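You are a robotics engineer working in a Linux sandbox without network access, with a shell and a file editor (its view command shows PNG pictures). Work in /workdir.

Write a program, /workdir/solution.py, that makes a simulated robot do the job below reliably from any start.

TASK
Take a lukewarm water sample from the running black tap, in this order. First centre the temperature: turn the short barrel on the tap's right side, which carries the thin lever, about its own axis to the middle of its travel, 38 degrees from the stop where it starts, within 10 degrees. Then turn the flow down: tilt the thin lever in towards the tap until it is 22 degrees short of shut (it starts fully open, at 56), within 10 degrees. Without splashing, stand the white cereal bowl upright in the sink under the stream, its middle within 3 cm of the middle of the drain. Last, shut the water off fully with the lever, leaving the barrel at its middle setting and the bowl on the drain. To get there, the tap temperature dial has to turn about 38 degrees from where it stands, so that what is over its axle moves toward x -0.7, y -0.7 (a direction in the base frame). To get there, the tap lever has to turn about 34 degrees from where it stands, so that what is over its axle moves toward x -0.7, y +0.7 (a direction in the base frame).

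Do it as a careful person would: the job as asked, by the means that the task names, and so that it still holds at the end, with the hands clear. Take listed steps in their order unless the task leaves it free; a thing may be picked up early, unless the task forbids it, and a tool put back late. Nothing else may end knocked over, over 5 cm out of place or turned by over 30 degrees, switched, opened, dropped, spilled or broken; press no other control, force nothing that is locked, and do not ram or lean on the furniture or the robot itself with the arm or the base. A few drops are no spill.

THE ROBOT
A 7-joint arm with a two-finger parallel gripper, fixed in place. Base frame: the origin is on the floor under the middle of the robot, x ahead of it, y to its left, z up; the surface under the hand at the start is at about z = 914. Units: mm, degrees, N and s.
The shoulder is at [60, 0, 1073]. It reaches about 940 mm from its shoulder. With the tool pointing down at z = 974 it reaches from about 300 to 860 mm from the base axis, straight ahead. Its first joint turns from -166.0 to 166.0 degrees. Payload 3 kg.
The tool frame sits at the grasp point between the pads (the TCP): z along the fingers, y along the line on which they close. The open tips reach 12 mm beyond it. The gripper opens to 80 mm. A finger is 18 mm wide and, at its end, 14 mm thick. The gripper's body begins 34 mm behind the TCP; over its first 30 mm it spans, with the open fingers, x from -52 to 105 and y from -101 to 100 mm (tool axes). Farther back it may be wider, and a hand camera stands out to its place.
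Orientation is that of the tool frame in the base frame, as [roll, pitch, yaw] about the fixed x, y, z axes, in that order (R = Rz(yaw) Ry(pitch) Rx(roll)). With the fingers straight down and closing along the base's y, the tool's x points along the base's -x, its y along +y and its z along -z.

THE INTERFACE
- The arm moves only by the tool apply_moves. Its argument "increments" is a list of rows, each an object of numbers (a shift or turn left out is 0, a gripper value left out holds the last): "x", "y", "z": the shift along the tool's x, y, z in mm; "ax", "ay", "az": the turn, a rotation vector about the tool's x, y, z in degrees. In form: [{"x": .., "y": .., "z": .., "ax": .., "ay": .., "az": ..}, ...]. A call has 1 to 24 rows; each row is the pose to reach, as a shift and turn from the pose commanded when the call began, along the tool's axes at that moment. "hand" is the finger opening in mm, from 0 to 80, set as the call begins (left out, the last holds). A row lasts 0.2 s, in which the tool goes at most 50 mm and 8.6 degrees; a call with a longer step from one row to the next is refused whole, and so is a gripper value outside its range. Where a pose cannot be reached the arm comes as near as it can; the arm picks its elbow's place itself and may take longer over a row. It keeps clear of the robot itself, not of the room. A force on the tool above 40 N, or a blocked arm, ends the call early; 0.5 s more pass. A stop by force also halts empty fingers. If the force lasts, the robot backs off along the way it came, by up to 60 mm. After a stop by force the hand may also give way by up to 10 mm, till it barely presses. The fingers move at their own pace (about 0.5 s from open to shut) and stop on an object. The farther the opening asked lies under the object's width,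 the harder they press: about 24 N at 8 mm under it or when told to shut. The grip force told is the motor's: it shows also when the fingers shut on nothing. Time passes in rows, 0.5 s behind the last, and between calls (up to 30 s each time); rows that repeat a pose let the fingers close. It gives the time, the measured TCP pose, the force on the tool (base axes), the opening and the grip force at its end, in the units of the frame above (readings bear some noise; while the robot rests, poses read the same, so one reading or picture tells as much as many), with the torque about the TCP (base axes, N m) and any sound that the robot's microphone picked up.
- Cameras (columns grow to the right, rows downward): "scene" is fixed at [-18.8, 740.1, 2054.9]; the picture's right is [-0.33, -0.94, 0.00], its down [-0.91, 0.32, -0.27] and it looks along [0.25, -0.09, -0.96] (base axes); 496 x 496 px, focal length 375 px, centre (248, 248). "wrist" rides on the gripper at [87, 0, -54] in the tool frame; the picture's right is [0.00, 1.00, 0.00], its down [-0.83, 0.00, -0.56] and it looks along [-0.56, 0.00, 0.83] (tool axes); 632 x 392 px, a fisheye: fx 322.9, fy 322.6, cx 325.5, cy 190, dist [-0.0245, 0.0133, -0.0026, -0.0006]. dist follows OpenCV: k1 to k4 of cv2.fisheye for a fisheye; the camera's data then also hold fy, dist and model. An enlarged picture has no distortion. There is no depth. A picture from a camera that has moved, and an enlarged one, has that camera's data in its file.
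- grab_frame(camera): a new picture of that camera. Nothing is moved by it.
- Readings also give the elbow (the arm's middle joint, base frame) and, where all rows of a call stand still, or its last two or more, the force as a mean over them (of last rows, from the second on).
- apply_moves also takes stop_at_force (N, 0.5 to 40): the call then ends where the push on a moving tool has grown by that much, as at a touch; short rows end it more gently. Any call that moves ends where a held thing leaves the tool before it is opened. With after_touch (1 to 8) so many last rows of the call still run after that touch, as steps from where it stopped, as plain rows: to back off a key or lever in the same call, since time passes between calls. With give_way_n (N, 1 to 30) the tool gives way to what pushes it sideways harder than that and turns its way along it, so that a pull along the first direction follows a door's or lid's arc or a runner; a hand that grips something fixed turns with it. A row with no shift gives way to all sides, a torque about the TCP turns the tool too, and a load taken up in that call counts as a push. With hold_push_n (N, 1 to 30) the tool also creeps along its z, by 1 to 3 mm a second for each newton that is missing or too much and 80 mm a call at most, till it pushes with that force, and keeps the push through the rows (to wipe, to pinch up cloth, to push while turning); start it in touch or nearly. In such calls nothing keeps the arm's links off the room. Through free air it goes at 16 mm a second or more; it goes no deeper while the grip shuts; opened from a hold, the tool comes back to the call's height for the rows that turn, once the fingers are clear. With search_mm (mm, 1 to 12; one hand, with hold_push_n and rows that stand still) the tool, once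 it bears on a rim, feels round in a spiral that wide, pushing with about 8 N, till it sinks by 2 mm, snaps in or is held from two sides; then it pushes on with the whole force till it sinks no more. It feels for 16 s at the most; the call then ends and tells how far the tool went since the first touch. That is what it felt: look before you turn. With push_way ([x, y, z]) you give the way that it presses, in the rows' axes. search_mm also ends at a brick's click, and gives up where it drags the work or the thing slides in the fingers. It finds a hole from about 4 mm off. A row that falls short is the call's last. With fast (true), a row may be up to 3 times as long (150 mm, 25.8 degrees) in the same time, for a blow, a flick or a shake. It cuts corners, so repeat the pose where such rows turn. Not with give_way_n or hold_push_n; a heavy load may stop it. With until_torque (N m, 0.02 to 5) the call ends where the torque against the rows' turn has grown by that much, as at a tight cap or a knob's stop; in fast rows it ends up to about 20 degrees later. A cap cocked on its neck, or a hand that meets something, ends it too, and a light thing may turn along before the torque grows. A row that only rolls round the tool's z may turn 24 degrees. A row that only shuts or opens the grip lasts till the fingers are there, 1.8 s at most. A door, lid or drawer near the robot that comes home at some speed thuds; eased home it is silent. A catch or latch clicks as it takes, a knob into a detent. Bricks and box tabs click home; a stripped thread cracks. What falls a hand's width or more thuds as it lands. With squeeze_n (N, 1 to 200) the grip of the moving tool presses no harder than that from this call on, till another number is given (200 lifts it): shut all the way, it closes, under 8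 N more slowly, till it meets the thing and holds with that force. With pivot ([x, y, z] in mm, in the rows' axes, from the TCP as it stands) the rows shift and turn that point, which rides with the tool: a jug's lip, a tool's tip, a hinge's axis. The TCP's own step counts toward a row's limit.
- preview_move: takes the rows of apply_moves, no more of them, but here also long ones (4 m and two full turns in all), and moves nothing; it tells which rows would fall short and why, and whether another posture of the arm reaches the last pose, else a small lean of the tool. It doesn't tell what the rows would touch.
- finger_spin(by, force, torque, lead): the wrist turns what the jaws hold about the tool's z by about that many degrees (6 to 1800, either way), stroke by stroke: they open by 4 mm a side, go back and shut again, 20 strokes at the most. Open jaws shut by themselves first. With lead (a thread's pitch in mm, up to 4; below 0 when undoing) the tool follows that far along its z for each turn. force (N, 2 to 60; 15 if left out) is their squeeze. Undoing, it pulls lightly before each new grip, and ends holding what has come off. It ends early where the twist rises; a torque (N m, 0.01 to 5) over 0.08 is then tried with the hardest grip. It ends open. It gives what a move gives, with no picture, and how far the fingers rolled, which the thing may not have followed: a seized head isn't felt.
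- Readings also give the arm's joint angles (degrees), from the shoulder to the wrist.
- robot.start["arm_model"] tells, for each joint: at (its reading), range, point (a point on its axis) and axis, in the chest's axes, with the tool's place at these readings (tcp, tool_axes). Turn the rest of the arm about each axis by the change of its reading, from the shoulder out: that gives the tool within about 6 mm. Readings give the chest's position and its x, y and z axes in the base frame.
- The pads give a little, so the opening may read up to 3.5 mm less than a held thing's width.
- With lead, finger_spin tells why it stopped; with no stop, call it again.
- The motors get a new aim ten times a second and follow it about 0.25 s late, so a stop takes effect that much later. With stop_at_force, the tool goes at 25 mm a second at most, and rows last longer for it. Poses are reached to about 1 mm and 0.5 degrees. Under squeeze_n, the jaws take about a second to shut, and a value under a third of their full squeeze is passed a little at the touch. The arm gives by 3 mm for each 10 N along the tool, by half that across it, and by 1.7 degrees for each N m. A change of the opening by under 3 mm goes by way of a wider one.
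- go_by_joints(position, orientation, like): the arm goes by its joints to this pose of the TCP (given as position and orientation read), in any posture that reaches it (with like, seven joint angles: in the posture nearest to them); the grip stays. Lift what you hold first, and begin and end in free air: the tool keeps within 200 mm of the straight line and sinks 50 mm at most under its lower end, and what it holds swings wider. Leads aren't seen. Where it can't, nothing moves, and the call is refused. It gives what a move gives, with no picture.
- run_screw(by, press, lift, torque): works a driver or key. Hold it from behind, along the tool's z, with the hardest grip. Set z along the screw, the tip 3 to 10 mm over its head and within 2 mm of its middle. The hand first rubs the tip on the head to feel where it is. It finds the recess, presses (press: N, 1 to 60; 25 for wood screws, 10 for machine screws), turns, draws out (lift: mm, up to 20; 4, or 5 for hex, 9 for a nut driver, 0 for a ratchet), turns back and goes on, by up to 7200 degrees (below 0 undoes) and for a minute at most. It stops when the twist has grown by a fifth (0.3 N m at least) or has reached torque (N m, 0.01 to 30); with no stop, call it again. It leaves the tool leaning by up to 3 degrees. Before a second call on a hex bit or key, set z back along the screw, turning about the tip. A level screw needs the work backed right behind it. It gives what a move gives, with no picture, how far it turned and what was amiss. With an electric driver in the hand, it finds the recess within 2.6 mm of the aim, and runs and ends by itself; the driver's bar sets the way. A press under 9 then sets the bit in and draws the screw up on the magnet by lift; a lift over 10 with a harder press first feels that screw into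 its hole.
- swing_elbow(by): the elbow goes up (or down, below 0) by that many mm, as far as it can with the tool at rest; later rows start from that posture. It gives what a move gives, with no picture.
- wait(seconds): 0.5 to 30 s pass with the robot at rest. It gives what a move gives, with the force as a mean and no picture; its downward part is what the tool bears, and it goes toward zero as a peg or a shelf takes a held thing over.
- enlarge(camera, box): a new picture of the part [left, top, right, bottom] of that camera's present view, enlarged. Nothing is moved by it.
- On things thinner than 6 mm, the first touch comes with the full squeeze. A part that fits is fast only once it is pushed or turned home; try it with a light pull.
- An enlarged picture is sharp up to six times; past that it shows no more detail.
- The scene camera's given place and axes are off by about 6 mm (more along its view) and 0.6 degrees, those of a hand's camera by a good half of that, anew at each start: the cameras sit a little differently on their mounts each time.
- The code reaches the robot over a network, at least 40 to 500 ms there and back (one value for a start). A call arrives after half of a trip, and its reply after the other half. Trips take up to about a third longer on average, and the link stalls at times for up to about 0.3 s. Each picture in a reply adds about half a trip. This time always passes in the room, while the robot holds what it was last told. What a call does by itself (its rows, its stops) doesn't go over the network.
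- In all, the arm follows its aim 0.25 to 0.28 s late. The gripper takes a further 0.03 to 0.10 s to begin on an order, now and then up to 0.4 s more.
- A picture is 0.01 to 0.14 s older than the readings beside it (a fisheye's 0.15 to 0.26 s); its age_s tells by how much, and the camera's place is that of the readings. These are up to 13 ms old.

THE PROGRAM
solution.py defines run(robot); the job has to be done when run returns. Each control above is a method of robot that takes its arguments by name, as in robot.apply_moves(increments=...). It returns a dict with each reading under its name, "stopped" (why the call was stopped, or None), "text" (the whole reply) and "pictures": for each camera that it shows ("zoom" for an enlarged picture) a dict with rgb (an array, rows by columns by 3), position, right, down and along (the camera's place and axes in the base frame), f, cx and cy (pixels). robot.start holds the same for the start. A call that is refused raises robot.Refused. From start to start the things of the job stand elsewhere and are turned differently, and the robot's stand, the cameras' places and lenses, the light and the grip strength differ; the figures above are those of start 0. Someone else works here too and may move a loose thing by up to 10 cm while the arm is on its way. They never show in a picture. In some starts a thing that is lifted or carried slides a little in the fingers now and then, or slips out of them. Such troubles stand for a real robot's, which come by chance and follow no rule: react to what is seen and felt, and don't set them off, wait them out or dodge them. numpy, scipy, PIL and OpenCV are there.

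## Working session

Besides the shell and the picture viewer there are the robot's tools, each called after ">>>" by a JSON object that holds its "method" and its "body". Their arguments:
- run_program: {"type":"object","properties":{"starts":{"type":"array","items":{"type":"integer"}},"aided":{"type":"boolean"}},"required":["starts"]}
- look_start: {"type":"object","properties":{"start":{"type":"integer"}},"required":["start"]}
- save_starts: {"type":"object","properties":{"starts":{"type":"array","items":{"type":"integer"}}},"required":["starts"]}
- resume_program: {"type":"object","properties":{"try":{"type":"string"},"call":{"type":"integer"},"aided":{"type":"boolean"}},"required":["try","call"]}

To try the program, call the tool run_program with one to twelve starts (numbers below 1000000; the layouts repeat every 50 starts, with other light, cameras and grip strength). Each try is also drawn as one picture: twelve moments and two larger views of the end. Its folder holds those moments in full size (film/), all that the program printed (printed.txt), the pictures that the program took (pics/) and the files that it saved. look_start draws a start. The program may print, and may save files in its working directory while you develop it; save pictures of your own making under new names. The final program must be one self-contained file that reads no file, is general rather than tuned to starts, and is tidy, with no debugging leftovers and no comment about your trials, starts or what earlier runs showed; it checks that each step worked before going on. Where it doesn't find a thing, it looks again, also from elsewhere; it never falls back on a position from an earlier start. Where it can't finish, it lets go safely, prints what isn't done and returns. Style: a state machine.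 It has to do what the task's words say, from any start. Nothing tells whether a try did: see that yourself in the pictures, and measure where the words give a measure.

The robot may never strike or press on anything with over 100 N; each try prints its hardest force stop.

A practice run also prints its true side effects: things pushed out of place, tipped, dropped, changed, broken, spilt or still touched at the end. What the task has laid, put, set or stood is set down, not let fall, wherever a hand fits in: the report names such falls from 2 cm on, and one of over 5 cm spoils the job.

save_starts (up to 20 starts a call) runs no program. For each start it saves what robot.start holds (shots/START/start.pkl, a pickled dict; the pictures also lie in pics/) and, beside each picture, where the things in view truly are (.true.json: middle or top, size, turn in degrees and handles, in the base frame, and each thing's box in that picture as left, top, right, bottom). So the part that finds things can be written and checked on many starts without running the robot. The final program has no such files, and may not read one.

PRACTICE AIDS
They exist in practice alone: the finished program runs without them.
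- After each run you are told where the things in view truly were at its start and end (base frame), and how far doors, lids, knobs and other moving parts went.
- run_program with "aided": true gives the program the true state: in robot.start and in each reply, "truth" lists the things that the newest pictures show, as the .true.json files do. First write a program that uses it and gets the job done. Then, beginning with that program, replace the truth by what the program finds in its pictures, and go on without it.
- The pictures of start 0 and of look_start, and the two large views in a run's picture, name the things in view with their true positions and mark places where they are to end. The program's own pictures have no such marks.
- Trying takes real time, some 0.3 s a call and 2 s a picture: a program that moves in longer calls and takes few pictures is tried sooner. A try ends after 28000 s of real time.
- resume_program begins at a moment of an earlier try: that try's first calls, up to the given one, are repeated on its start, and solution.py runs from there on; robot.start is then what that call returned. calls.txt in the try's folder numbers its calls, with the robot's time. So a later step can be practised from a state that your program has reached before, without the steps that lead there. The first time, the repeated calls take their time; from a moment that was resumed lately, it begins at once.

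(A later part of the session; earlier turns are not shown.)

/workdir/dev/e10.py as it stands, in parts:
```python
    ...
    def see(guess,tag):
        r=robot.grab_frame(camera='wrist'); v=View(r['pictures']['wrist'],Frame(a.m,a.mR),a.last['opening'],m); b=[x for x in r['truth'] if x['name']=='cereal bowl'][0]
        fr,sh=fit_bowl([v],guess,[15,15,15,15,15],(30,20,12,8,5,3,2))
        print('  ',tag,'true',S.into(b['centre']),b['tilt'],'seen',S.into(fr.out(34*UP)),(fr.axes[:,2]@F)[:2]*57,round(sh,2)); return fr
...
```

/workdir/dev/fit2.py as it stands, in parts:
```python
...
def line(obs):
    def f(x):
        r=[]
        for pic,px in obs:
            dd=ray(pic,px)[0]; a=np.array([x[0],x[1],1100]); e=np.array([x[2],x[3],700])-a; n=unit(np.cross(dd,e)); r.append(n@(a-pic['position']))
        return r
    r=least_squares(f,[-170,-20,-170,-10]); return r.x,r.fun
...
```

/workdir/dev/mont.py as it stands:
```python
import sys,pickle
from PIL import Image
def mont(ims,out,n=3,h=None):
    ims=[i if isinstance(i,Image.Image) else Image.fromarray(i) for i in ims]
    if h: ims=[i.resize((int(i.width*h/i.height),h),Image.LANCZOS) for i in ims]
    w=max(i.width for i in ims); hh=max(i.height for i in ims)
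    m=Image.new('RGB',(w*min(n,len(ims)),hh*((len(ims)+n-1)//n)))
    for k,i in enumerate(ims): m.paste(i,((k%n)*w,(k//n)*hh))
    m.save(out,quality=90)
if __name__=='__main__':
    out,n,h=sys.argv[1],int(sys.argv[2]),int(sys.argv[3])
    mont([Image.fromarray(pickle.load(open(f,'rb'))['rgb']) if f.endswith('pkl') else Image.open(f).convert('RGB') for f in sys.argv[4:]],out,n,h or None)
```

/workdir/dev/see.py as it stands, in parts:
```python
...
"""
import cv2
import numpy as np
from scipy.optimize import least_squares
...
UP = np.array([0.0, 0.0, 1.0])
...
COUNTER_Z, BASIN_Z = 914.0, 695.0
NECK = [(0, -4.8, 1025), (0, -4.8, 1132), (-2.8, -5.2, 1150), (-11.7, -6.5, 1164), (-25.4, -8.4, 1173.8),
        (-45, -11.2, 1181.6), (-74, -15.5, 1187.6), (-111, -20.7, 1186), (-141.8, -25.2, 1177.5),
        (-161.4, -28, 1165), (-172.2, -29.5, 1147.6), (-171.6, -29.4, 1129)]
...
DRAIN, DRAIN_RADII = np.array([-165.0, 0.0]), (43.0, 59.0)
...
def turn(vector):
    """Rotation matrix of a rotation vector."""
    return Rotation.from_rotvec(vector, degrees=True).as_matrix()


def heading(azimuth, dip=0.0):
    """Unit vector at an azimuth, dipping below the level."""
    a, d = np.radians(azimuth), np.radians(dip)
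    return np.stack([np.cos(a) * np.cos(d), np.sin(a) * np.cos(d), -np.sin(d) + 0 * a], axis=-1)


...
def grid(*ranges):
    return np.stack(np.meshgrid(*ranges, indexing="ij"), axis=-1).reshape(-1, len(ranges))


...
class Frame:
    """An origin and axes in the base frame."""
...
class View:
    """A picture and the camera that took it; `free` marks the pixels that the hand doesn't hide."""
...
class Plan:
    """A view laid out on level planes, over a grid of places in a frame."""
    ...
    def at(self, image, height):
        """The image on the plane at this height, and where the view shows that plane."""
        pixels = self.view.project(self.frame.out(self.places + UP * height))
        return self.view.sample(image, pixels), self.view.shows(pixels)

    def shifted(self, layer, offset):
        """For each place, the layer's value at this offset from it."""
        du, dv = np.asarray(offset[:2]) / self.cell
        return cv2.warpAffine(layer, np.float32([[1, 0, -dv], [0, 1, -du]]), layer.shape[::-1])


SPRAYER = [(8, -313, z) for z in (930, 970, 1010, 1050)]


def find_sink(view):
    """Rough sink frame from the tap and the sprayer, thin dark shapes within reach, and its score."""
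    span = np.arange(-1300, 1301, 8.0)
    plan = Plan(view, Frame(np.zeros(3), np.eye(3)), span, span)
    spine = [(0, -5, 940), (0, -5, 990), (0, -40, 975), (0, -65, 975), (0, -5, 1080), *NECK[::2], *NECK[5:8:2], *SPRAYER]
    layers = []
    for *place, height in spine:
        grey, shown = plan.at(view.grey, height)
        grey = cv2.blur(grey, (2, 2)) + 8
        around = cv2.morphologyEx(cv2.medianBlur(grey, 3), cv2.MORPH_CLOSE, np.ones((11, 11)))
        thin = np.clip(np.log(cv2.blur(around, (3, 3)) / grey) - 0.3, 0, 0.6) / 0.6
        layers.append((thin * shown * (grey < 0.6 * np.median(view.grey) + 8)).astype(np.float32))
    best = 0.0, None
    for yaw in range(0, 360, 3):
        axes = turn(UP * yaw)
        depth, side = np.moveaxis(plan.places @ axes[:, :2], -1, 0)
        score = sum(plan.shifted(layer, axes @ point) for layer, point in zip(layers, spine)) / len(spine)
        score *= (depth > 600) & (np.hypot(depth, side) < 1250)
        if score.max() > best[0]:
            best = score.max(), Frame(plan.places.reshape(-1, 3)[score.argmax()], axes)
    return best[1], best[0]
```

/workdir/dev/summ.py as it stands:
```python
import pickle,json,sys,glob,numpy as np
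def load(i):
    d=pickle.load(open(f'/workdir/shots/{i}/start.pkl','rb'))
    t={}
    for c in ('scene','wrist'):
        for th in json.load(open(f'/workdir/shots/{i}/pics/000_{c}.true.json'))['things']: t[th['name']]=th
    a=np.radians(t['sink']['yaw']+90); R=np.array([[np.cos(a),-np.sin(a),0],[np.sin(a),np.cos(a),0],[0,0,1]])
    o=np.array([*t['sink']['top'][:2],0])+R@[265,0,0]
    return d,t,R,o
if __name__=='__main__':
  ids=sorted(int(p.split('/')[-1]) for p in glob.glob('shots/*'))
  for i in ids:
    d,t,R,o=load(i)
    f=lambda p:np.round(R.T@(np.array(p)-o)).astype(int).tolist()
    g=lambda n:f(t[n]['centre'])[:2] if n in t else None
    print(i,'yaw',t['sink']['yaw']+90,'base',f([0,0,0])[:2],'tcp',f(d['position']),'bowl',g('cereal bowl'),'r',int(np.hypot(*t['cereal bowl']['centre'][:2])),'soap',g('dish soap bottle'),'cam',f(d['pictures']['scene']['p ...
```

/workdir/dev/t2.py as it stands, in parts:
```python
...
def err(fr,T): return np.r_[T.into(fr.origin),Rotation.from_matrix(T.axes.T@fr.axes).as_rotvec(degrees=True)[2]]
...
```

View /workdir/dev/m_scene0.jpg

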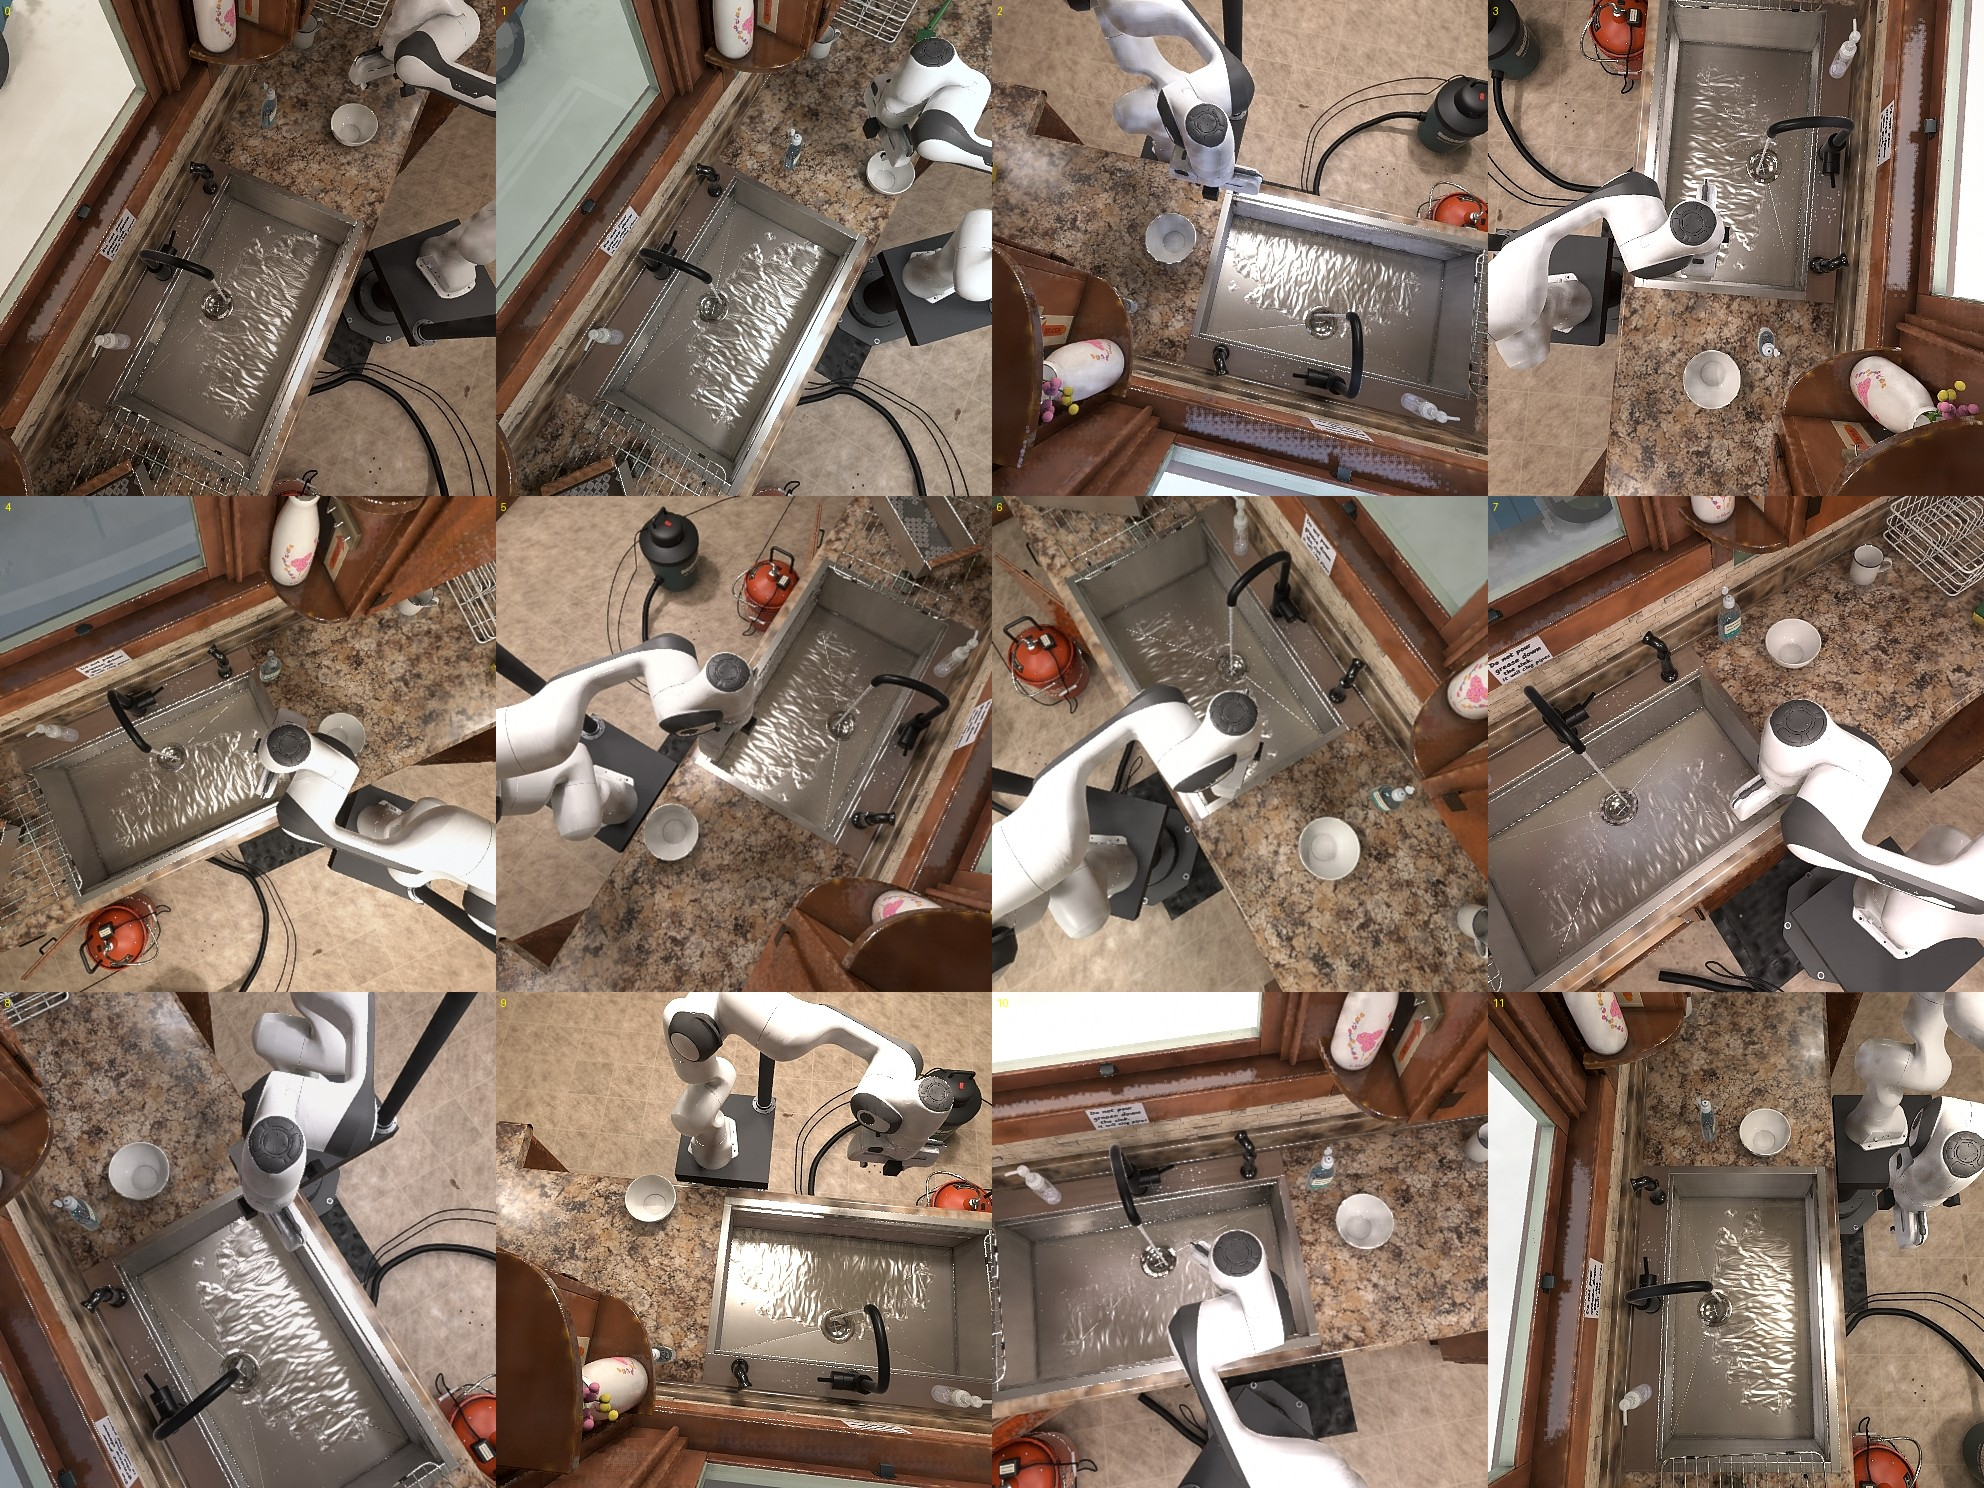

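```bash
cd /workdir; cat > dev/t7.py <<'E'
from t2 import *
from summ import load
out=[]
for s in (0,2,3,6,10,11,18,20,26,29,16,32):
    d,t,F,o=load(s); v=View(d['pictures']['scene'])
    p=Plan(v,Frame(o,F),np.arange(200,-700,-3.),np.arange(600,-900,-3.))
    im,sh=p.at(v.rgb,914); im=np.clip(im*1.2,0,255).astype(np.uint8)
    for u in (55,-35,-480,-505,-540): 
        for vv in (-100,300,-700): cv2.line(im,(int((600-vv)/3),int((200-u)/3)),(int((600-vv)/3)+10,int((200-u)/3)),(0,255,0),1)
    for vv in (418,390,-390,-418): cv2.line(im,(int((600-vv)/3),140),(int((600-vv)/3),150),(0,255,0),1)
    out.append(im)
mont(out,'dev/a.jpg',3)
E
python3 dev/t7.py; cat shots/0/pics/000_scene.true.json | head -c 2500
```

```text
{"time_s": 0.0, "things": [{"name": "tap temperature dial", "centre": [332.0, 877.0, 975.0], "handles": [[335.0, 874.0, 975.0]], "moves": "turns", "axis": [0.71, -0.71, 0.0], "pivot": [332.0, 877.0, 975.0], "now": 0.0, "shut_open": [0.0, 75.0], "box": [160, 244, 178, 256]}, {"name": "tap lever", "centre": [354.0, 855.0, 1003.0], "handles": [[361.0, 848.0, 1010.0]], "moves": "turns", "axis": [0.71, 0.71, 0.0], "pivot": [334.0, 875.0, 984.0], "now": 56.0, "shut_open": [0.0, 56.0], "box": [168, 230, 176, 246]}, {"name": "cereal bowl", "centre": [535.0, 188.0, 948.0], "size": [150.0, 148.0, 68.0], "yaw": -51.0, "tilt": 0, "foot_top_z": [914.0, 982.0], "box": [331, 103, 378, 146]}, {"name": "sink", "top": [99.0, 735.0, 695.0], "size": [740.0, 380.0], "yaw": -45.0}, {"name": "flip lid", "centre": [688.0, 441.0, 1085.0], "handles": [[691.0, 444.0, 1095.0]], "moves": "turns", "axis": [-0.71, 0.71, 0.0], "pivot": [683.0, 436.0, 1077.0], "now": 112.0, "shut_open": [0.0, 125.0]}, {"name": "dish soap bottle", "centre": [677.0, 429.0, 992.0], "size": [68.0, 40.0, 156.0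], "yaw": -45.0, "tilt": 0, "foot_top_z": [914.0, 1070.0], "box": [261, 88, 277, 129]}, {"name": "arrow card", "centre": [688.0, 493.0, 1402.0], "size": [50.0, 125.0, 0.0], "yaw": -135.0, "tilt": 90, "foot_top_z": [1339.0, 1465.0], "box": [238, 0, 259, 24]}]}
```

View /workdir/dev/a.jpg

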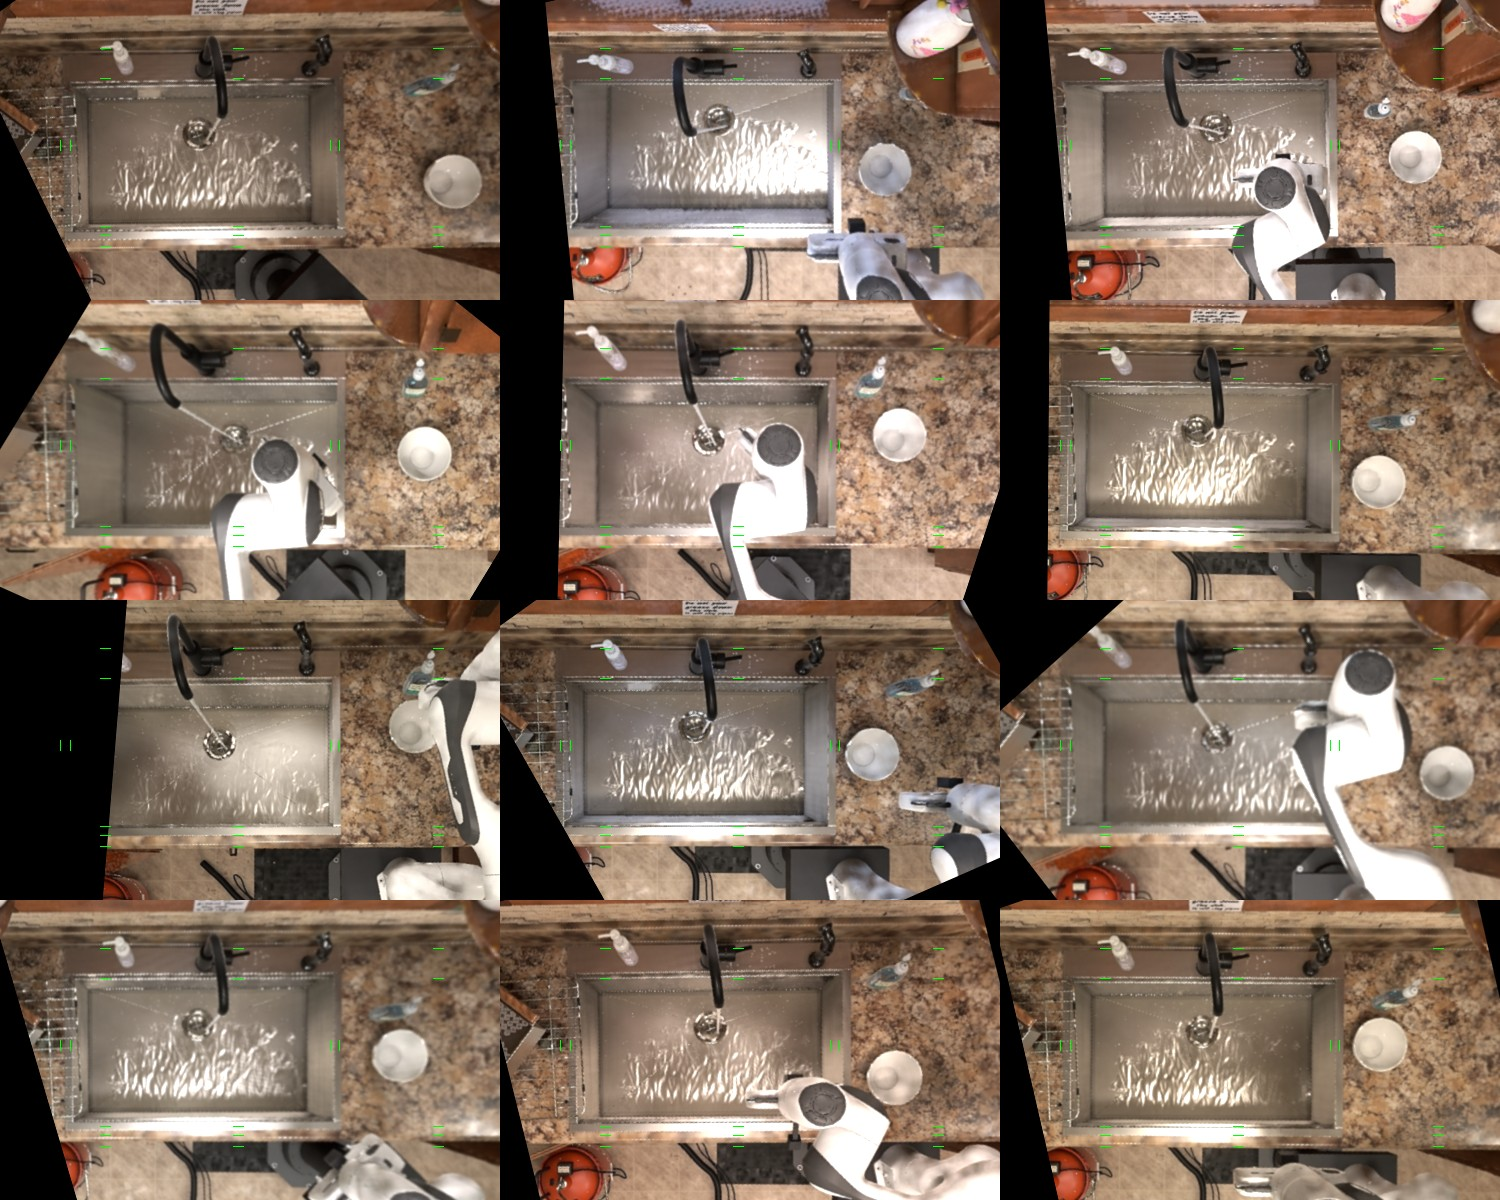

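```bash
cd /workdir; python3 - <<'E'
s=open('dev/see.py').read()
i=s.index('SPRAYER = [')
s=s[:i]+'''SPRAYER = [(8, -313, z) for z in (930, 970, 1010, 1050)]


def find_sink(view, count=3):
    """Likely sink frames, best first, from the dark tap, the rim's straight edges and the smooth basin."""
    span = np.arange(-1600, 1601, 8.0)
    plan = Plan(view, Frame(np.zeros(3), np.eye(3)), span, span)
    spine = [(0, -5, 940), (0, -5, 990), (0, -40, 975), (0, -65, 975), (0, -5, 1080), *NECK[::2], *NECK[5:8:2], *SPRAYER]
    thin = []
    for *_, height in spine:
        grey, shown = plan.at(view.grey, height)
        grey = cv2.blur(grey, (2, 2)) + 8
        around = cv2.morphologyEx(cv2.medianBlur(grey, 3), cv2.MORPH_CLOSE, np.ones((11, 11)))
        darker = np.clip(np.log(cv2.blur(around, (3, 3)) / grey) - 0.3, 0, 0.6) / 0.6
        thin.append(np.float32(darker * shown * (grey < 0.6 * np.median(view.grey) + 8)))
    slope, shown = plan.slope(COUNTER_Z)
    grain = cv2.GaussianBlur(np.dstack([(slope ** 2).real, (slope ** 2).imag, np.abs(slope) ** 2]), (0, 0), 1.5)
    grain = np.float32(grain[..., :2] / (grain[..., 2:] + 0.001) * shown[..., None])
    slope, shown = plan.slope(BASIN_Z)
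    rough = np.float32(np.clip(cv2.blur(np.abs(slope), (5, 5)) / 0.06, 0, 1) - 0.5) * shown
    lengthwise = grid([-35, -490, -540], np.arange(-350, 351, 100))
    crosswise = grid(np.arange(-450, -49, 100), [-400])
    smooth = grid([-130], [-260, -180, -110, 110, 180, 260])
    found = []
    for yaw in range(0, 360, 3):
        axes = turn(UP * yaw)[:2, :2]

        def mean(layers, points):
            return sum(plan.shifted(layer, axes @ point[:2]) for layer, point in zip(layers, points)) / len(points)

        lined = grain @ np.float32(heading(2 * yaw)[:2])
        score = (mean(thin, spine) + 0.6 * mean(repeat(lined), lengthwise) - 0.3 * mean(repeat(lined), crosswise)
                 - 0.3 * mean(repeat(rough), smooth) + 0.3 * plan.shifted(rough, axes @ DRAIN))
        depth, side = np.moveaxis(plan.places[..., :2] @ axes, -1, 0)
        score *= (depth > 600) & (np.hypot(depth, side) < 1250)
        found.append((score.max(), Frame(plan.places.reshape(-1, 3)[score.argmax()], turn(UP * yaw))))
    peaks = [item for k, item in enumerate(found) if all(item[0] >= found[(k + n) % 120][0] for n in range(-5, 6))]
    return sorted(peaks, key=lambda item: -item[0])[:count]
'''
s=s.replace('''    def shifted(self, layer, offset):''','''    def slope(self, height):
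        """The gradient of the log brightness on a plane (as complex numbers), and where it is known."""
        grey, shown = self.at(self.view.grey, height)
        along_u, along_v = np.gradient(np.log(grey + 8))
        return along_u + 1j * along_v, cv2.erode(np.uint8(shown), np.ones((7, 7)))

    def shifted(self, layer, offset):''')
s=s.replace('import cv2\n','from itertools import repeat\n\nimport cv2\n',1)
open('dev/see.py','w').write(s)
E
cat > dev/t6.py <<'E'
from t2 import *
from summ import load
for s in range(36):
    d,t,F,o=load(s); t0=time.time(); c=find_sink(View(d['pictures']['scene'])); t1=time.time()-t0
    w=find_sink(View(d['pictures']['wrist'],Frame(d['position'],Rotation.from_euler('xyz',d['orientation'],degrees=True).as_matrix())))
    print(s,err(c[0][1],Frame(o,F)).round(),np.array([x[0] for x in c]),'%.2fs'%t1,'| wrist',err(w[0][1],Frame(o,F)).round(),np.array([x[0] for x in w]))
E
python3 dev/t6.py
```

```text
0 [-12.  -3.   0.   0.] [1.31 0.61 0.55] 4.06s | wrist [ -63. -574.    0.    6.] [0.29 0.28 0.27]
1 [-7.  4.  0. -3.] [1.49 0.61 0.57] 3.86s | wrist [-18.  -8.   0.  -0.] [1.22 0.47 0.38]
2 [ -1. -10.   0.  -3.] [1.5  0.59 0.56] 4.37s | wrist [ -1. -10.   0.  -3.] [0.65 0.49 0.41]
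3 [ 3.  4.  0. -3.] [1.13 0.68 0.57] 4.74s | wrist [-37.   4.   0.   0.] [0.52 0.45 0.44]
4 [14. -5.  0. -3.] [1.3  0.73 0.72] 5.17s | wrist [-8. -5.  0. -3.] [0.97 0.4  0.4 ]
5 [13.  6.  0.  0.] [1.3  0.79 0.71] 4.13s | wrist [29. -2.  0. -3.] [0.69 0.44 0.42]
6 [ -1. -17.   0.   0.] [1.29 0.71 0.5 ] 4.37s | wrist [39.  0.  0. -9.] [0.5  0.37 0.36]
7 [-15.  -2.   0.   0.] [1.37 0.48 0.32] 4.65s | wrist [-7.  6.  0.  0.] [0.86 0.43 0.38]
8 [13.  0.  0.  0.] [1.24 0.62 0.53] 4.45s | wrist [37.  0.  0. -6.] [0.66 0.45 0.43]
9 [19.  4.  0.  0.] [1.57 0.74 0.72] 4.62s | wrist [-21.  -4.   0.   0.] [0.88 0.53 0.22]
10 [-1.  4.  0. -3.] [1.   0.58 0.52] 4.32s | wrist [-6. -1.  0.  0.] [0.56 0.45 0.37]
11 [-11.   6.   0.   0.] [1.2  0.75 0.64] 3.78s | wrist [-11.  -2.   0.   3.] [0.89 0.4  0.24]
12 [-3.  6.  0.  0.] [1.39 0.58 0.58] 3.53s | wrist [-3. -2.  0.  0.] [1.07 0.54 0.27]
13 [14.  6.  0. -0.] [1.43 0.73 0.65] 4.14s | wrist [-37. -11.   0.  -0.] [0.81 0.41 0.25]
14 [-3.  5.  0. -0.] [1.31 0.58 0.19] 4.51s | wrist [ 9.  5.  0. -0.] [0.95 0.42 0.39]
15 [-1. -2.  0. -3.] [1.16 0.57 0.27] 4.32s | wrist [ -9. -10.   0.  -3.] [0.72 0.48 0.46]
16 [ 31. -18.   0.   0.] [0.99 0.58 0.54] 4.18s | wrist [39. -2.  0.  0.] [0.64 0.45 0.44]
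17 [5. 3. 0. 0.] [1.41 0.7  0.64] 3.31s | wrist [  90. -851.    0.  -75.] [0.37 0.35 0.33]
18 [ 7. -2.  0.  0.] [1.09 0.52 0.34] 4.88s | wrist [ 23. -18.   0.  -6.] [0.68 0.37 0.34]
19 [21. 18.  0.  0.] [1.35 0.6  0.58] 3.67s | wrist [-3. -6.  0.  0.] [0.83 0.35 0.24]
20 [13. 10.  0.  0.] [1.08 0.56 0.54] 3.97s | wrist [-19. -22.   0.  78.] [0.61 0.58 0.4 ]
21 [13.  8.  0.  0.] [1.3  0.78 0.67] 3.69s | wrist [-27.   8.   0.   3.] [1.04 0.52 0.27]
22 [19. 12.  0.  0.] [1.35 0.81 0.22] 3.96s | wrist [-13. -20.   0.  -3.] [0.83 0.42 0.29]
23 [-13.  -4.   0.   0.] [1.46 0.69 0.43] 4.15s | wrist [-13.   4.   0.   0.] [1.05 0.5  0.24]
24 [ 15. -10.   0.  -3.] [1.34 0.62 0.6 ] 4.61s | wrist [ 31. -10.   0.  -9.] [0.64 0.45 0.36]
25 [ 16. -11.   0.  -3.] [1.37 0.69 0.66] 4.25s | wrist [-34.  -6.   0.  -9.] [0.53 0.37 0.35]
26 [19.  4.  0.  0.] [1.32 0.53 0.48] 4.21s | wrist [-5. -4.  0.  0.] [1.11 0.51 0.48]
27 [ 5. 14.  0. -0.] [1.44 0.66 0.64] 4.24s | wrist [-12.   8.   0.  -0.] [0.87 0.45 0.42]
28 [13. -8.  0.  0.] [1.41 0.62 0.52] 4.14s | wrist [13. -8.  0.  0.] [0.9  0.44 0.42]
29 [ 9.  1.  0. -0.] [1.3  0.65 0.62] 4.23s | wrist [-14.   1.   0.  -0.] [0.77 0.41 0.35]
30 [ 15. -10.   0.   0.] [1.43 0.67 0.5 ] 3.90s | wrist [-9.  6.  0.  3.] [1.07 0.53 0.29]
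31 [-3. -2.  0. -0.] [1.37 0.54 0.22] 3.68s | wrist [-19.  -2.   0.  -6.] [0.7  0.48 0.35]
32 [-3. -6.  0.  0.] [1.16 0.49 0.49] 3.42s | wrist [-19.   2.   0.   0.] [1.13 0.44 0.25]
33 [-8.  6.  0. -0.] [1.52 0.74 0.69] 3.50s | wrist [-8. -6.  0. -0.] [0.81 0.39 0.32]
34 [-1.  8.  0. -0.] [1.33 0.86 0.63] 3.61s | wrist [ 5.  3.  0. -0.] [0.81 0.45 0.38]
35 [21.  8.  0.  0.] [1.33 0.74 0.61] 4.38s | wrist [-3.  0.  0.  0.] [0.94 0.43 0.26]
```

```bash
cd /workdir; R=runs/012_start6; S=runs/012_start4; python3 dev/mont.py dev/a.jpg 3 400 $R/wC.pkl $R/wM.pkl $R/wU.pkl $R/wV.pkl $R/wW.pkl $R/wH.pkl $S/wC.pkl $S/wM.pkl $S/wD.pkl $S/w0d.pkl $S/w1d.pkl $S/w2d.pkl; cat dev/cal.py | sed -n 1,96p | head -100; cat dev/cal.json
```

```text
from t2 import *
import see, json, os
from summ import load
from scipy.sparse import lil_matrix
MT=np.column_stack([[0,1,0],[-0.8272,0,-0.5618],[-0.5618,0,0.8272]])
def toolof(p,start):
    d=load(start)[0]; w=d['pictures']['wrist']; R=Rotation.from_euler('xyz',d['orientation'],degrees=True).as_matrix(); C0=np.column_stack([w['right'],w['down'],w['along']])
    C=np.column_stack([p['right'],p['down'],p['along']]); Rt=C@C0.T@R; Rt=Rotation.from_matrix(Rt).as_matrix()
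    return Frame(p['position']-Rt@R.T@(w['position']-np.array(d['position'])),Rt)
D=[]
def add(start,p,op,lev,drain=True,tap=True,wide=None):
    tool=toolof(wide or p,start); v=View(p,tool,op); v.p=p; v.tool=tool; v.op=op
    if wide is not None: v.free[:]=1; v.hide_hand(tool,op) if False else None
    _,_,F,o=load(start); D.append(dict(s=start,v=v,T=Frame(o,F),lev=lev,drain=drain,tap=tap,pads=wide is None))
L=lambda f:pickle.load(open(f,'rb'))
for run in sorted(glob.glob('runs/*/wA.pkl')):
    run=os.path.dirname(run); s=int(run.split('start')[1])
    for t in ('A','B','C','D','0a','0d','1a','1d','X','2a','2d'):
        if not os.path.exists(f'{run}/w{t}.pkl'): continue
        p=L(f'{run}/w{t}.pkl'); add(s,p,p['opening'],(p['true']['tap lever']['now'],p['true']['tap temperature dial']['now']),t in('A','B','C','0a','1a'))
for f in sorted(glob.glob('runs/00[34]_start3/w[0-4].pkl')): add(3,L(f),80,(56,0))
for s in range(36): add(s,load(s)[0]['pictures']['wrist'],80,(56,0),False,False)
S=sorted({d['s'] for d in D}); NV=11
P0=dict(bv=-4.5,z0=916,z1=922,fr=26.3,br=22.9,z2=1021,de=-76.8,dr=22.3,nr=11.7,sw=8.5,ll=62,lr=5.1,pa=9,py0=0,py1=8,py2=8,pz0=-5,pz1=12,du=-165,dv=0,dz=695,r0=43,r1=59)
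pl=np.array([(0,1133),(3,1150),(12,1164),(25,1175),(45,1183),(75,1188),(112,1185),(142,1175),(160,1162),(170,1146),(174,1128)],float)
for i,(a,b) in enumerate(pl): P0[f'n{i}']=0
nn=unit(np.gradient(pl,axis=0))[:,::-1]*[-1,1]; P0['nend']=0
if os.path.exists('dev/cal.json'): J=json.load(open('dev/cal.json'))
else: J=dict(p={},m={})
K=list(P0)
def neck(p):
    q=pl+nn*np.array([p[f'n{i}'] for i in range(NV)])[:,None]; q[0,0]=0; q[-1,1]+=p['nend']; e=heading(180+p['sw'])
    return [np.array([0,p['bv'],p['z2']])]+[np.array([0,p['bv'],z])+e*r for r,z in q]
def rods(p,lev):
    bv=p['bv']; N=neck(p); h,w=lever_line(*lev)
    return [((0,bv,p['z0']),(0,bv,p['z1']),p['fr']),((0,bv,p['z1']),(0,bv,p['z2']),p['br']),((0,bv,975),(0,p['de'],975),p['dr'])]+[(a,b,p['nr']) for a,b in zip(N,N[1:])]+[(h,h+w*p['ll'],p['lr'])]
def pads(p,op):
    c=np.array([(p['pa'],p['py0'],p['pz1']),(p['pa'],p['py2'],p['pz1']),(p['pa'],p['py1'],p['pz0']),(-p['pa'],p['py1'],p['pz0']),(-p['pa'],p['py0'],p['pz0'])])+[0,op/2,0]
    t=np.linspace(.25,.75,4)[:,None,None]; P=(c[:-1]+t*np.diff(c,axis=0)).reshape(-1,3); T=np.tile(unit(np.diff(c,axis=0)),(4,1)); I=np.tile([0,op/2+3,3],(len(P),1))
    return [np.vstack([a,a*[1,-1,1]]) for a in (P,T,I)]
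def drain(p):
    h=heading(np.arange(0,360,10.)); c=np.array([p['du'],p['dv'],p['dz']])
    return np.vstack([c+h*p['r0'],c+h*p['r1']]),np.tile(np.cross(UP,h),(2,1)),np.tile(c,(72,1))
x=np.r_[[J['p'].get(k,P0[k]) for k in K],np.concatenate([J['m'].get(str(s),np.zeros(10)) for s in S])]
sp=np.r_[[5.]*len(K),np.tile([3,3,3,.3,.3,.3,.3,.3,.02,.5],len(S))]; x0=np.r_[[P0[k] for k in K],np.zeros(10*len(S))]
def setup(x,d):
    m=x[len(K)+10*S.index(d['s']):][:10]; d['v'].remount(m[:6]); return d['T'].moved([m[6],m[7],0],[0,0,m[8]]),m[9]
def pts(p,d,fr):
    o=[]
    if 'ri' in d:
        R=rods(p,d['lev']); A=np.array([r[0] for r in R],float)[d['ri']]; B=np.array([r[1] for r in R],float)[d['ri']]; r=np.array([r[2] for r in R])[d['ri']]
        o.append(fr.out(A+(B-A)*d['t'][:,None]+d['n']*r[:,None]))
    if d['pads']: o.append(d['v'].tool.out(pads(p,d['v'].op)[0]))
    if d['drain']: o.append(fr.out(drain(p)[0]))
    return np.vstack(o)
def res1(x,d):
    fr,b=setup(x,d); return np.sum((d['v'].project(pts(dict(zip(K,x)),d,fr))-d['found'])*d['nrm'],1)+b*d['dark']
for reach in ([14,8,5,3,2,2] if not J['p'] else [10,5,3,2]):
    p=dict(zip(K,x))
    for d in D:
        v=d['v']; fr,_=setup(x,d); F=[];N=[];W=[];B=[];KD=[]
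        def use(px,nr,dark,ok,k):
            off,c=v.edges(px,nr,reach,dark); F.append(px+nr*off[:,None]); N.append(nr); W.append(np.clip(c/.4,0,1)*ok); B.append(np.full(len(px),float(dark))); KD.append(np.full(len(px),k))
        d.pop('ri',None)
        if d['tap']:
            R=rods(p,d['lev']); P,px,nr=rod_outline(v,fr,R)
            if len(P)>10:
                A=np.array([r[0] for r in R],float); E=np.array([r[1] for r in R],float)-A; t=np.einsum('prk,rk->pr',P[:,None]-A,E)/(E*E).sum(1); rad=P[:,None]-A-t[...,None]*E
                e=abs(np.linalg.norm(rad,axis=2)-[r[2] for r in R])+100*((t<-1e-6)|(t>1+1e-6)); i=e.argmin(1); j=np.arange(len(P)); d['ri']=i; d['t']=t[j,i]; d['n']=unit(rad[j,i]); use(px,nr,True,1,0)
        if d['pads']:
            P,T,I=pads(p,v.op); px,nr=v.normals(v.tool.out(P),T@v.tool.axes.T,v.tool.out(I)); f=v.free; v.free=np.ones_like(f); use(px,nr,True,1,1); v.free=f
        if d['drain']:
            P,T,I=drain(p); px,nr=v.normals(fr.out(P),T@fr.axes.T,fr.out(I)); use(px,nr,False,.02,2)
        d.update(found=np.vstack(F),nrm=np.vstack(N),w=np.concatenate(W),dark=np.concatenate(B),kind=np.concatenate(KD))
    for it in range(3):
        H=np.diag(1/sp**2); g=-(x-x0)/sp**2
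        for d in D:
            idx=[i for i,k in enumerate(K) if d['tap'] or k[0]=='p']+list(len(K)+10*S.index(d['s'])+np.arange(10)); r=res1(x,d); Jm=np.column_stack([(res1(x+1e-3*(np.arange(len(x))==i),d)-r)/1e-3 for i in idx])
            w=d['w']**2/(1+(r/(reach/4))**2); H[np.ix_(idx,idx)]+=Jm.T@(Jm*w[:,None]); g[idx]-=Jm.T@(w*r)
        x=x+np.linalg.solve(H,g)
    print(reach,[round(float(np.median(np.abs(np.concatenate([res1(x,d)[(d['kind']==k)&(d["w"]>.001)] for d in D])))),3) for k in range(3)])
p=dict(zip(K,x)); print({k:round(float(v),2) for k,v in p.items()}); print(np.round(neck(p),1).tolist())
M=x[len(K):].reshape(-1,10)
for s,m in zip(S,M):
    if any(d['tap'] and d['s']==s for d in D): print(s,m)
print('mean',M.mean(0),'sd',M.std(0),'max',abs(M).max(0))
json.dump(dict(p=p,m={str(s):m.tolist() for s,m in zip(S,M)}),open('dev/cal.json','w'))
out=[]
for d in [D[i] for i in (0,2,3,4,11+2,11+6)]:
    fr,_=setup(x,d); out.append(draw(d['v'],d['v'].project(pts(p,d,fr)),-res1(x,d)*(d['w']>.1)*1.5))
mont(out,'dev/a.jpg',2,620)
for d in D:
    if 'ri' in d:
        k=(d['kind']==0)&(d['w']>.3); r=res1(x,d)[k]; n=d['nrm'][k]; w=np.ones(len(r))
        for _ in range(5): s=np.linalg.lstsq(n*w[:,None],r*w,rcond=None)[0]; w=1/np.sqrt(1+((r-n@s)/.5)**2)
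        fr,_=setup(x,d); print(d['s'],fr.into(d['v'].camera.origin).round(),'age',d['v'].p['age_s'],'shift',s,'rest %.2f'%np.median(abs(r-n@s)))
{"p": {"bv": -4.780520221172011, "z0": 916.7338167452853, "z1": 919.0716075038598, "fr": 27.056249051531317, "br": 22.86443524355626, "z2": 1024.950400326848, "de": -77.34917935127865, "dr": 22.062775569219518, "nr": 11.819230724941132, "sw": 8.180167421226523, "ll": 61.965509852463406, "lr": 5.408453428233058, "pa": 9.607126620036674, "py0": 0.8287139776173074, "py1": 8.931521562549042, "py2": 9.002605851885187, "pz0": -5.617821616453137, "pz1": 8.404436235441198, "du": -164.985786884164, "dv": -0.038102660418730214, "dz": 694.9712225110418, "r0": 43.00041922592655, "r1": 58.98175656151448, "n0": -6.554921894428028, "n1": 0.1590236938204938, "n2": 0.2173724354151442, "n3": -1.3594455386550501, "n4": -1.47391977480875, "n5": -0.36228310851869694, "n6": 0.9634716609284893, "n7": 2.8130784476734076, "n8": 4.306536896173037, "n9": 4.27091261264472, "n10": -0.7019360692408528, "nend": 1.194727924975849}, "m": {"0": [0.316019075588063, 0.36798713897745416, 6.186508083209238, 0.044013009247449955, 0.02540080605515974, 0.12359574556932129, 0.0, 0.0, 0.0, 0.009190659520323368], "1": [0.8947419902517124, 1.529655677764954, 0.3114508103319334, -0.030179216000224864, -0.042913942516304794, -0.14870991256997546, 0.0, 0.0, 0.0, -0.09914199829566926], "2": [0.5007760513314649, -6.3056302752612785, -5.892059548139487, 0.07945939181577201, 0.07064520028160033, 0.10421656254445735, 0.0, 0.0, 0.0, -0.04733344677654108], "3": [1.3417617139226905, -2.213940847852249, 3.315272639081515, -0.11989627365987371, -0.32528887325270806, -0.17551594026308448, 0.13244178029025772, 0.1654195679022029, 0.007537310530880489, -0.41795329664057734], "4": [1.4866776004695492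, -0.12988674331112274, -0.22814349689081828, 0.19306171165047056, 0.07162768364243398, 0.12043827330341711, 0.7566069634471103, 0.7220860742978406, 0.0035915781014708155, -0.25939819039145695], "5": [-2.2307262303748394, 2.9317811888949894, 1.5700089761856166, -0.03308170137279812, -0.07353982971197379, 0.04975007066222098, 0.0, 0.0, 0.0, 0.08506135494771166], "6": [1.122769585596237, 1.7171049719717693, 0.48937417694765806, -0.18855832057649857, -0.015300201154606353, 0.12246558780775717, 1.4991347538111233, -0.6001698096102165, 0.00022749930604214796, -0.1606979672327698], "7": [-3.7424976384767814, -3.372477165591987, -1.0260465077192253, 0.04418334465355749, -0.02277285084182526, 0.24068969690822092, 0.0, 0.0, 0.0, -0.06284362662095588], "8": [1.458971662372846, 3.6848911646085436, -10.20032623523701, -0.113086056396295, -0.05988138323731118, -0.10115435420895601, 0.0, 0.0, 0.0, -0.1120186845868065], "9": [-1.071602246754335, 0.595757855721063, -5.295456776676212, -0.021941062934143184, -0.12325776649158139, -0.25664504600015225, 0.0, 0.0, 0.0, 0.0892266866829103], "10": [0.24580725449847343, -2.8347155683339054, 1.806958320924213, 0.06750590977569551, -0.031048483434793595, -0.07967764370627119, 0.0, 0.0, 0.0, -0.02439911177798507], "11": [-0.33113843931974724, -1.7682317135215082, 3.271722610980917, 0.05992869847673607, -0.07446618066621498, -0.2041714124926996, 0.0, 0.0, 0.0, 0.0656734096854309], "12": [-0.19695233247047453, -1.241147626591123, 3.7313272947252316, 0.05342181414819558, -0.04063165626103913, -0.040462450659405624, 0.0, 0.0, 0.0, 0.08146295679077513], "13": [-0.04595088546735061, 0.6321411748396014, 0.28272269475371564, -0.030209663997986094, -0.00832230765606388, -0.008497996889626915, 0.0, 0.0, 0.0, -0.0976500744941652], "14": [0.06896662382090019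, -0.5725495797763817, -4.555281934706827, -0.010464685630496497, 0.0149228515725176, -0.025200845847495018, 0.0, 0.0, 0.0, -0.09649770112967399], "15": [-2.03972084637561, 0.029453298837422592, -1.2201894981588433, -0.013265414323352216, -0.18789881091417082, -0.24573624419643672, 0.0, 0.0, 0.0, -0.09943500347545617], "16": [1.3827719939273522, -3.9313895104902508, -0.8788384882350009, 0.07432646429334333, 0.17840453713405222, 0.3724068968208657, 0.0, 0.0, 0.0, 0.07842159807990579], "17": [0.04939731250591454, -0.698352419553619, -0.4611197788055944, 0.024830184523875132, -0.030376474279103213, -0.06707967507825495, 0.0, 0.0, 0.0, 0.07616279315407831], "18": [1.6979005072609736, 0.36115023249887057, -0.8183996071899708, -0.014514567238624224, -0.015445053944295607, -0.16635372689482592, 0.0, 0.0, 0.0, -0.10438070952483336], "19": [-1.661130729551093, -2.7573387182723637, -0.6286282535326896, 0.05538927010595785, -0.003351508057344116, 0.07071230409398992, 0.0, 0.0, 0.0, 0.0023522600184182297], "20": [-0.3164752155221548, -1.1223206049558927, 1.0806853332563084, 0.04804832883198088, 0.03186613426066421, 0.05216569131554095, 0.0, 0.0, 0.0, 0.20815195301254338], "21": [-0.056032579948182525, 1.1745152068440532, 5.167209138531277, 0.007420833306303599, 0.046732144181023234, 0.06796855541073833, 0.0, 0.0, 0.0, 0.021747780138602263], "22": [-1.7658829344946947, 0.02232465228019532, 4.726497555859272, 0.025508073738192347, -0.0306295040322184, 0.020540474228423047, 0.0, 0.0, 0.0, 0.013697760629776729], "23": [0.9256747298608399, 0.3431344754075775, -8.617626539922236, -0.05066306342411213, -0.03525839993438345, -0.11822250886593406, 0.0, 0.0, 0.0, -0.19531724850034698], "24": [0.20680592711549028, 0.5441979966307271, -5.5806021694811525, -0.0342981777600103, -0.023800420641698405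, 0.0071287810245544815, 0.0, 0.0, 0.0, -0.16790349421116146], "25": [-5.131475915524508, 0.0047731983477508465, -0.890943738587895, -0.0007084263459181841, -0.09590727840774703, 0.14859710780403732, 0.0, 0.0, 0.0, -0.09500546404132246], "26": [-4.028557221763319, -1.4849421850590943, 0.98720957183562, 0.017746831782157885, -0.1553860823554797, -0.10056681931644124, 0.0, 0.0, 0.0, -0.08733970753914179], "27": [-0.8430045074497676, 1.5855659064170942, -2.889325545657321, -0.04550616434215945, 0.006528862674871262, 0.050018393184591954, 0.0, 0.0, 0.0, -0.15308648946762837], "28": [0.28537878050049803, -4.554841382585213, -6.041128507347617, 0.04661660848816972, -0.06264535586058632, -0.17050935637455067, 0.0, 0.0, 0.0, -0.12433040297596538], "29": [-0.3722018540533127, 1.8888060816557848, 6.878457489174304, 0.020088510650938425, 0.05679481031760847, 0.11281887186234861, 0.0, 0.0, 0.0, 0.2163384897447612], "30": [-1.8039324785214013, -2.6603210864306535, -1.3579833128818595, 0.046703083179598655, 0.028761634487895336, 0.2278675749154497, 0.0, 0.0, 0.0, 0.016626513400521875], "31": [2.082695578350963, 2.0113537148389384, 3.2712814849042284, -0.016284711287884945, 0.05746213022917127, -0.005277685076467322, 0.0, 0.0, 0.0, -0.028138951862290276], "32": [-2.6387670131108734, 2.2792823500628496, 0.6353226540235393, -0.039312972936398516, -0.07228906313771039, 0.029230223948274722, 0.0, 0.0, 0.0, -0.027433839158212542], "33": [0.49044291758495207, 3.0155706610809982, 5.827614864113441, -0.016888257661905822, -0.0124185176442126, -0.044371863392985496, 0.0, 0.0, 0.0, 0.030868574097740766], "34": [1.9407255748663226, -1.3467830617687224, 6.324898289902649, 0.06838413164429541, 0.021580002795467488, -0.15350736876874993, 0.0, 0.0, 0.0, 0.18566611434718347], "35": [-1.759871142869134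, -0.337951553858775, -4.495527065126876, -0.02366802876611378, -0.007040275551364332, 0.07459850298007537, 0.0, 0.0, 0.0, -0.0828841357913786]}}
```

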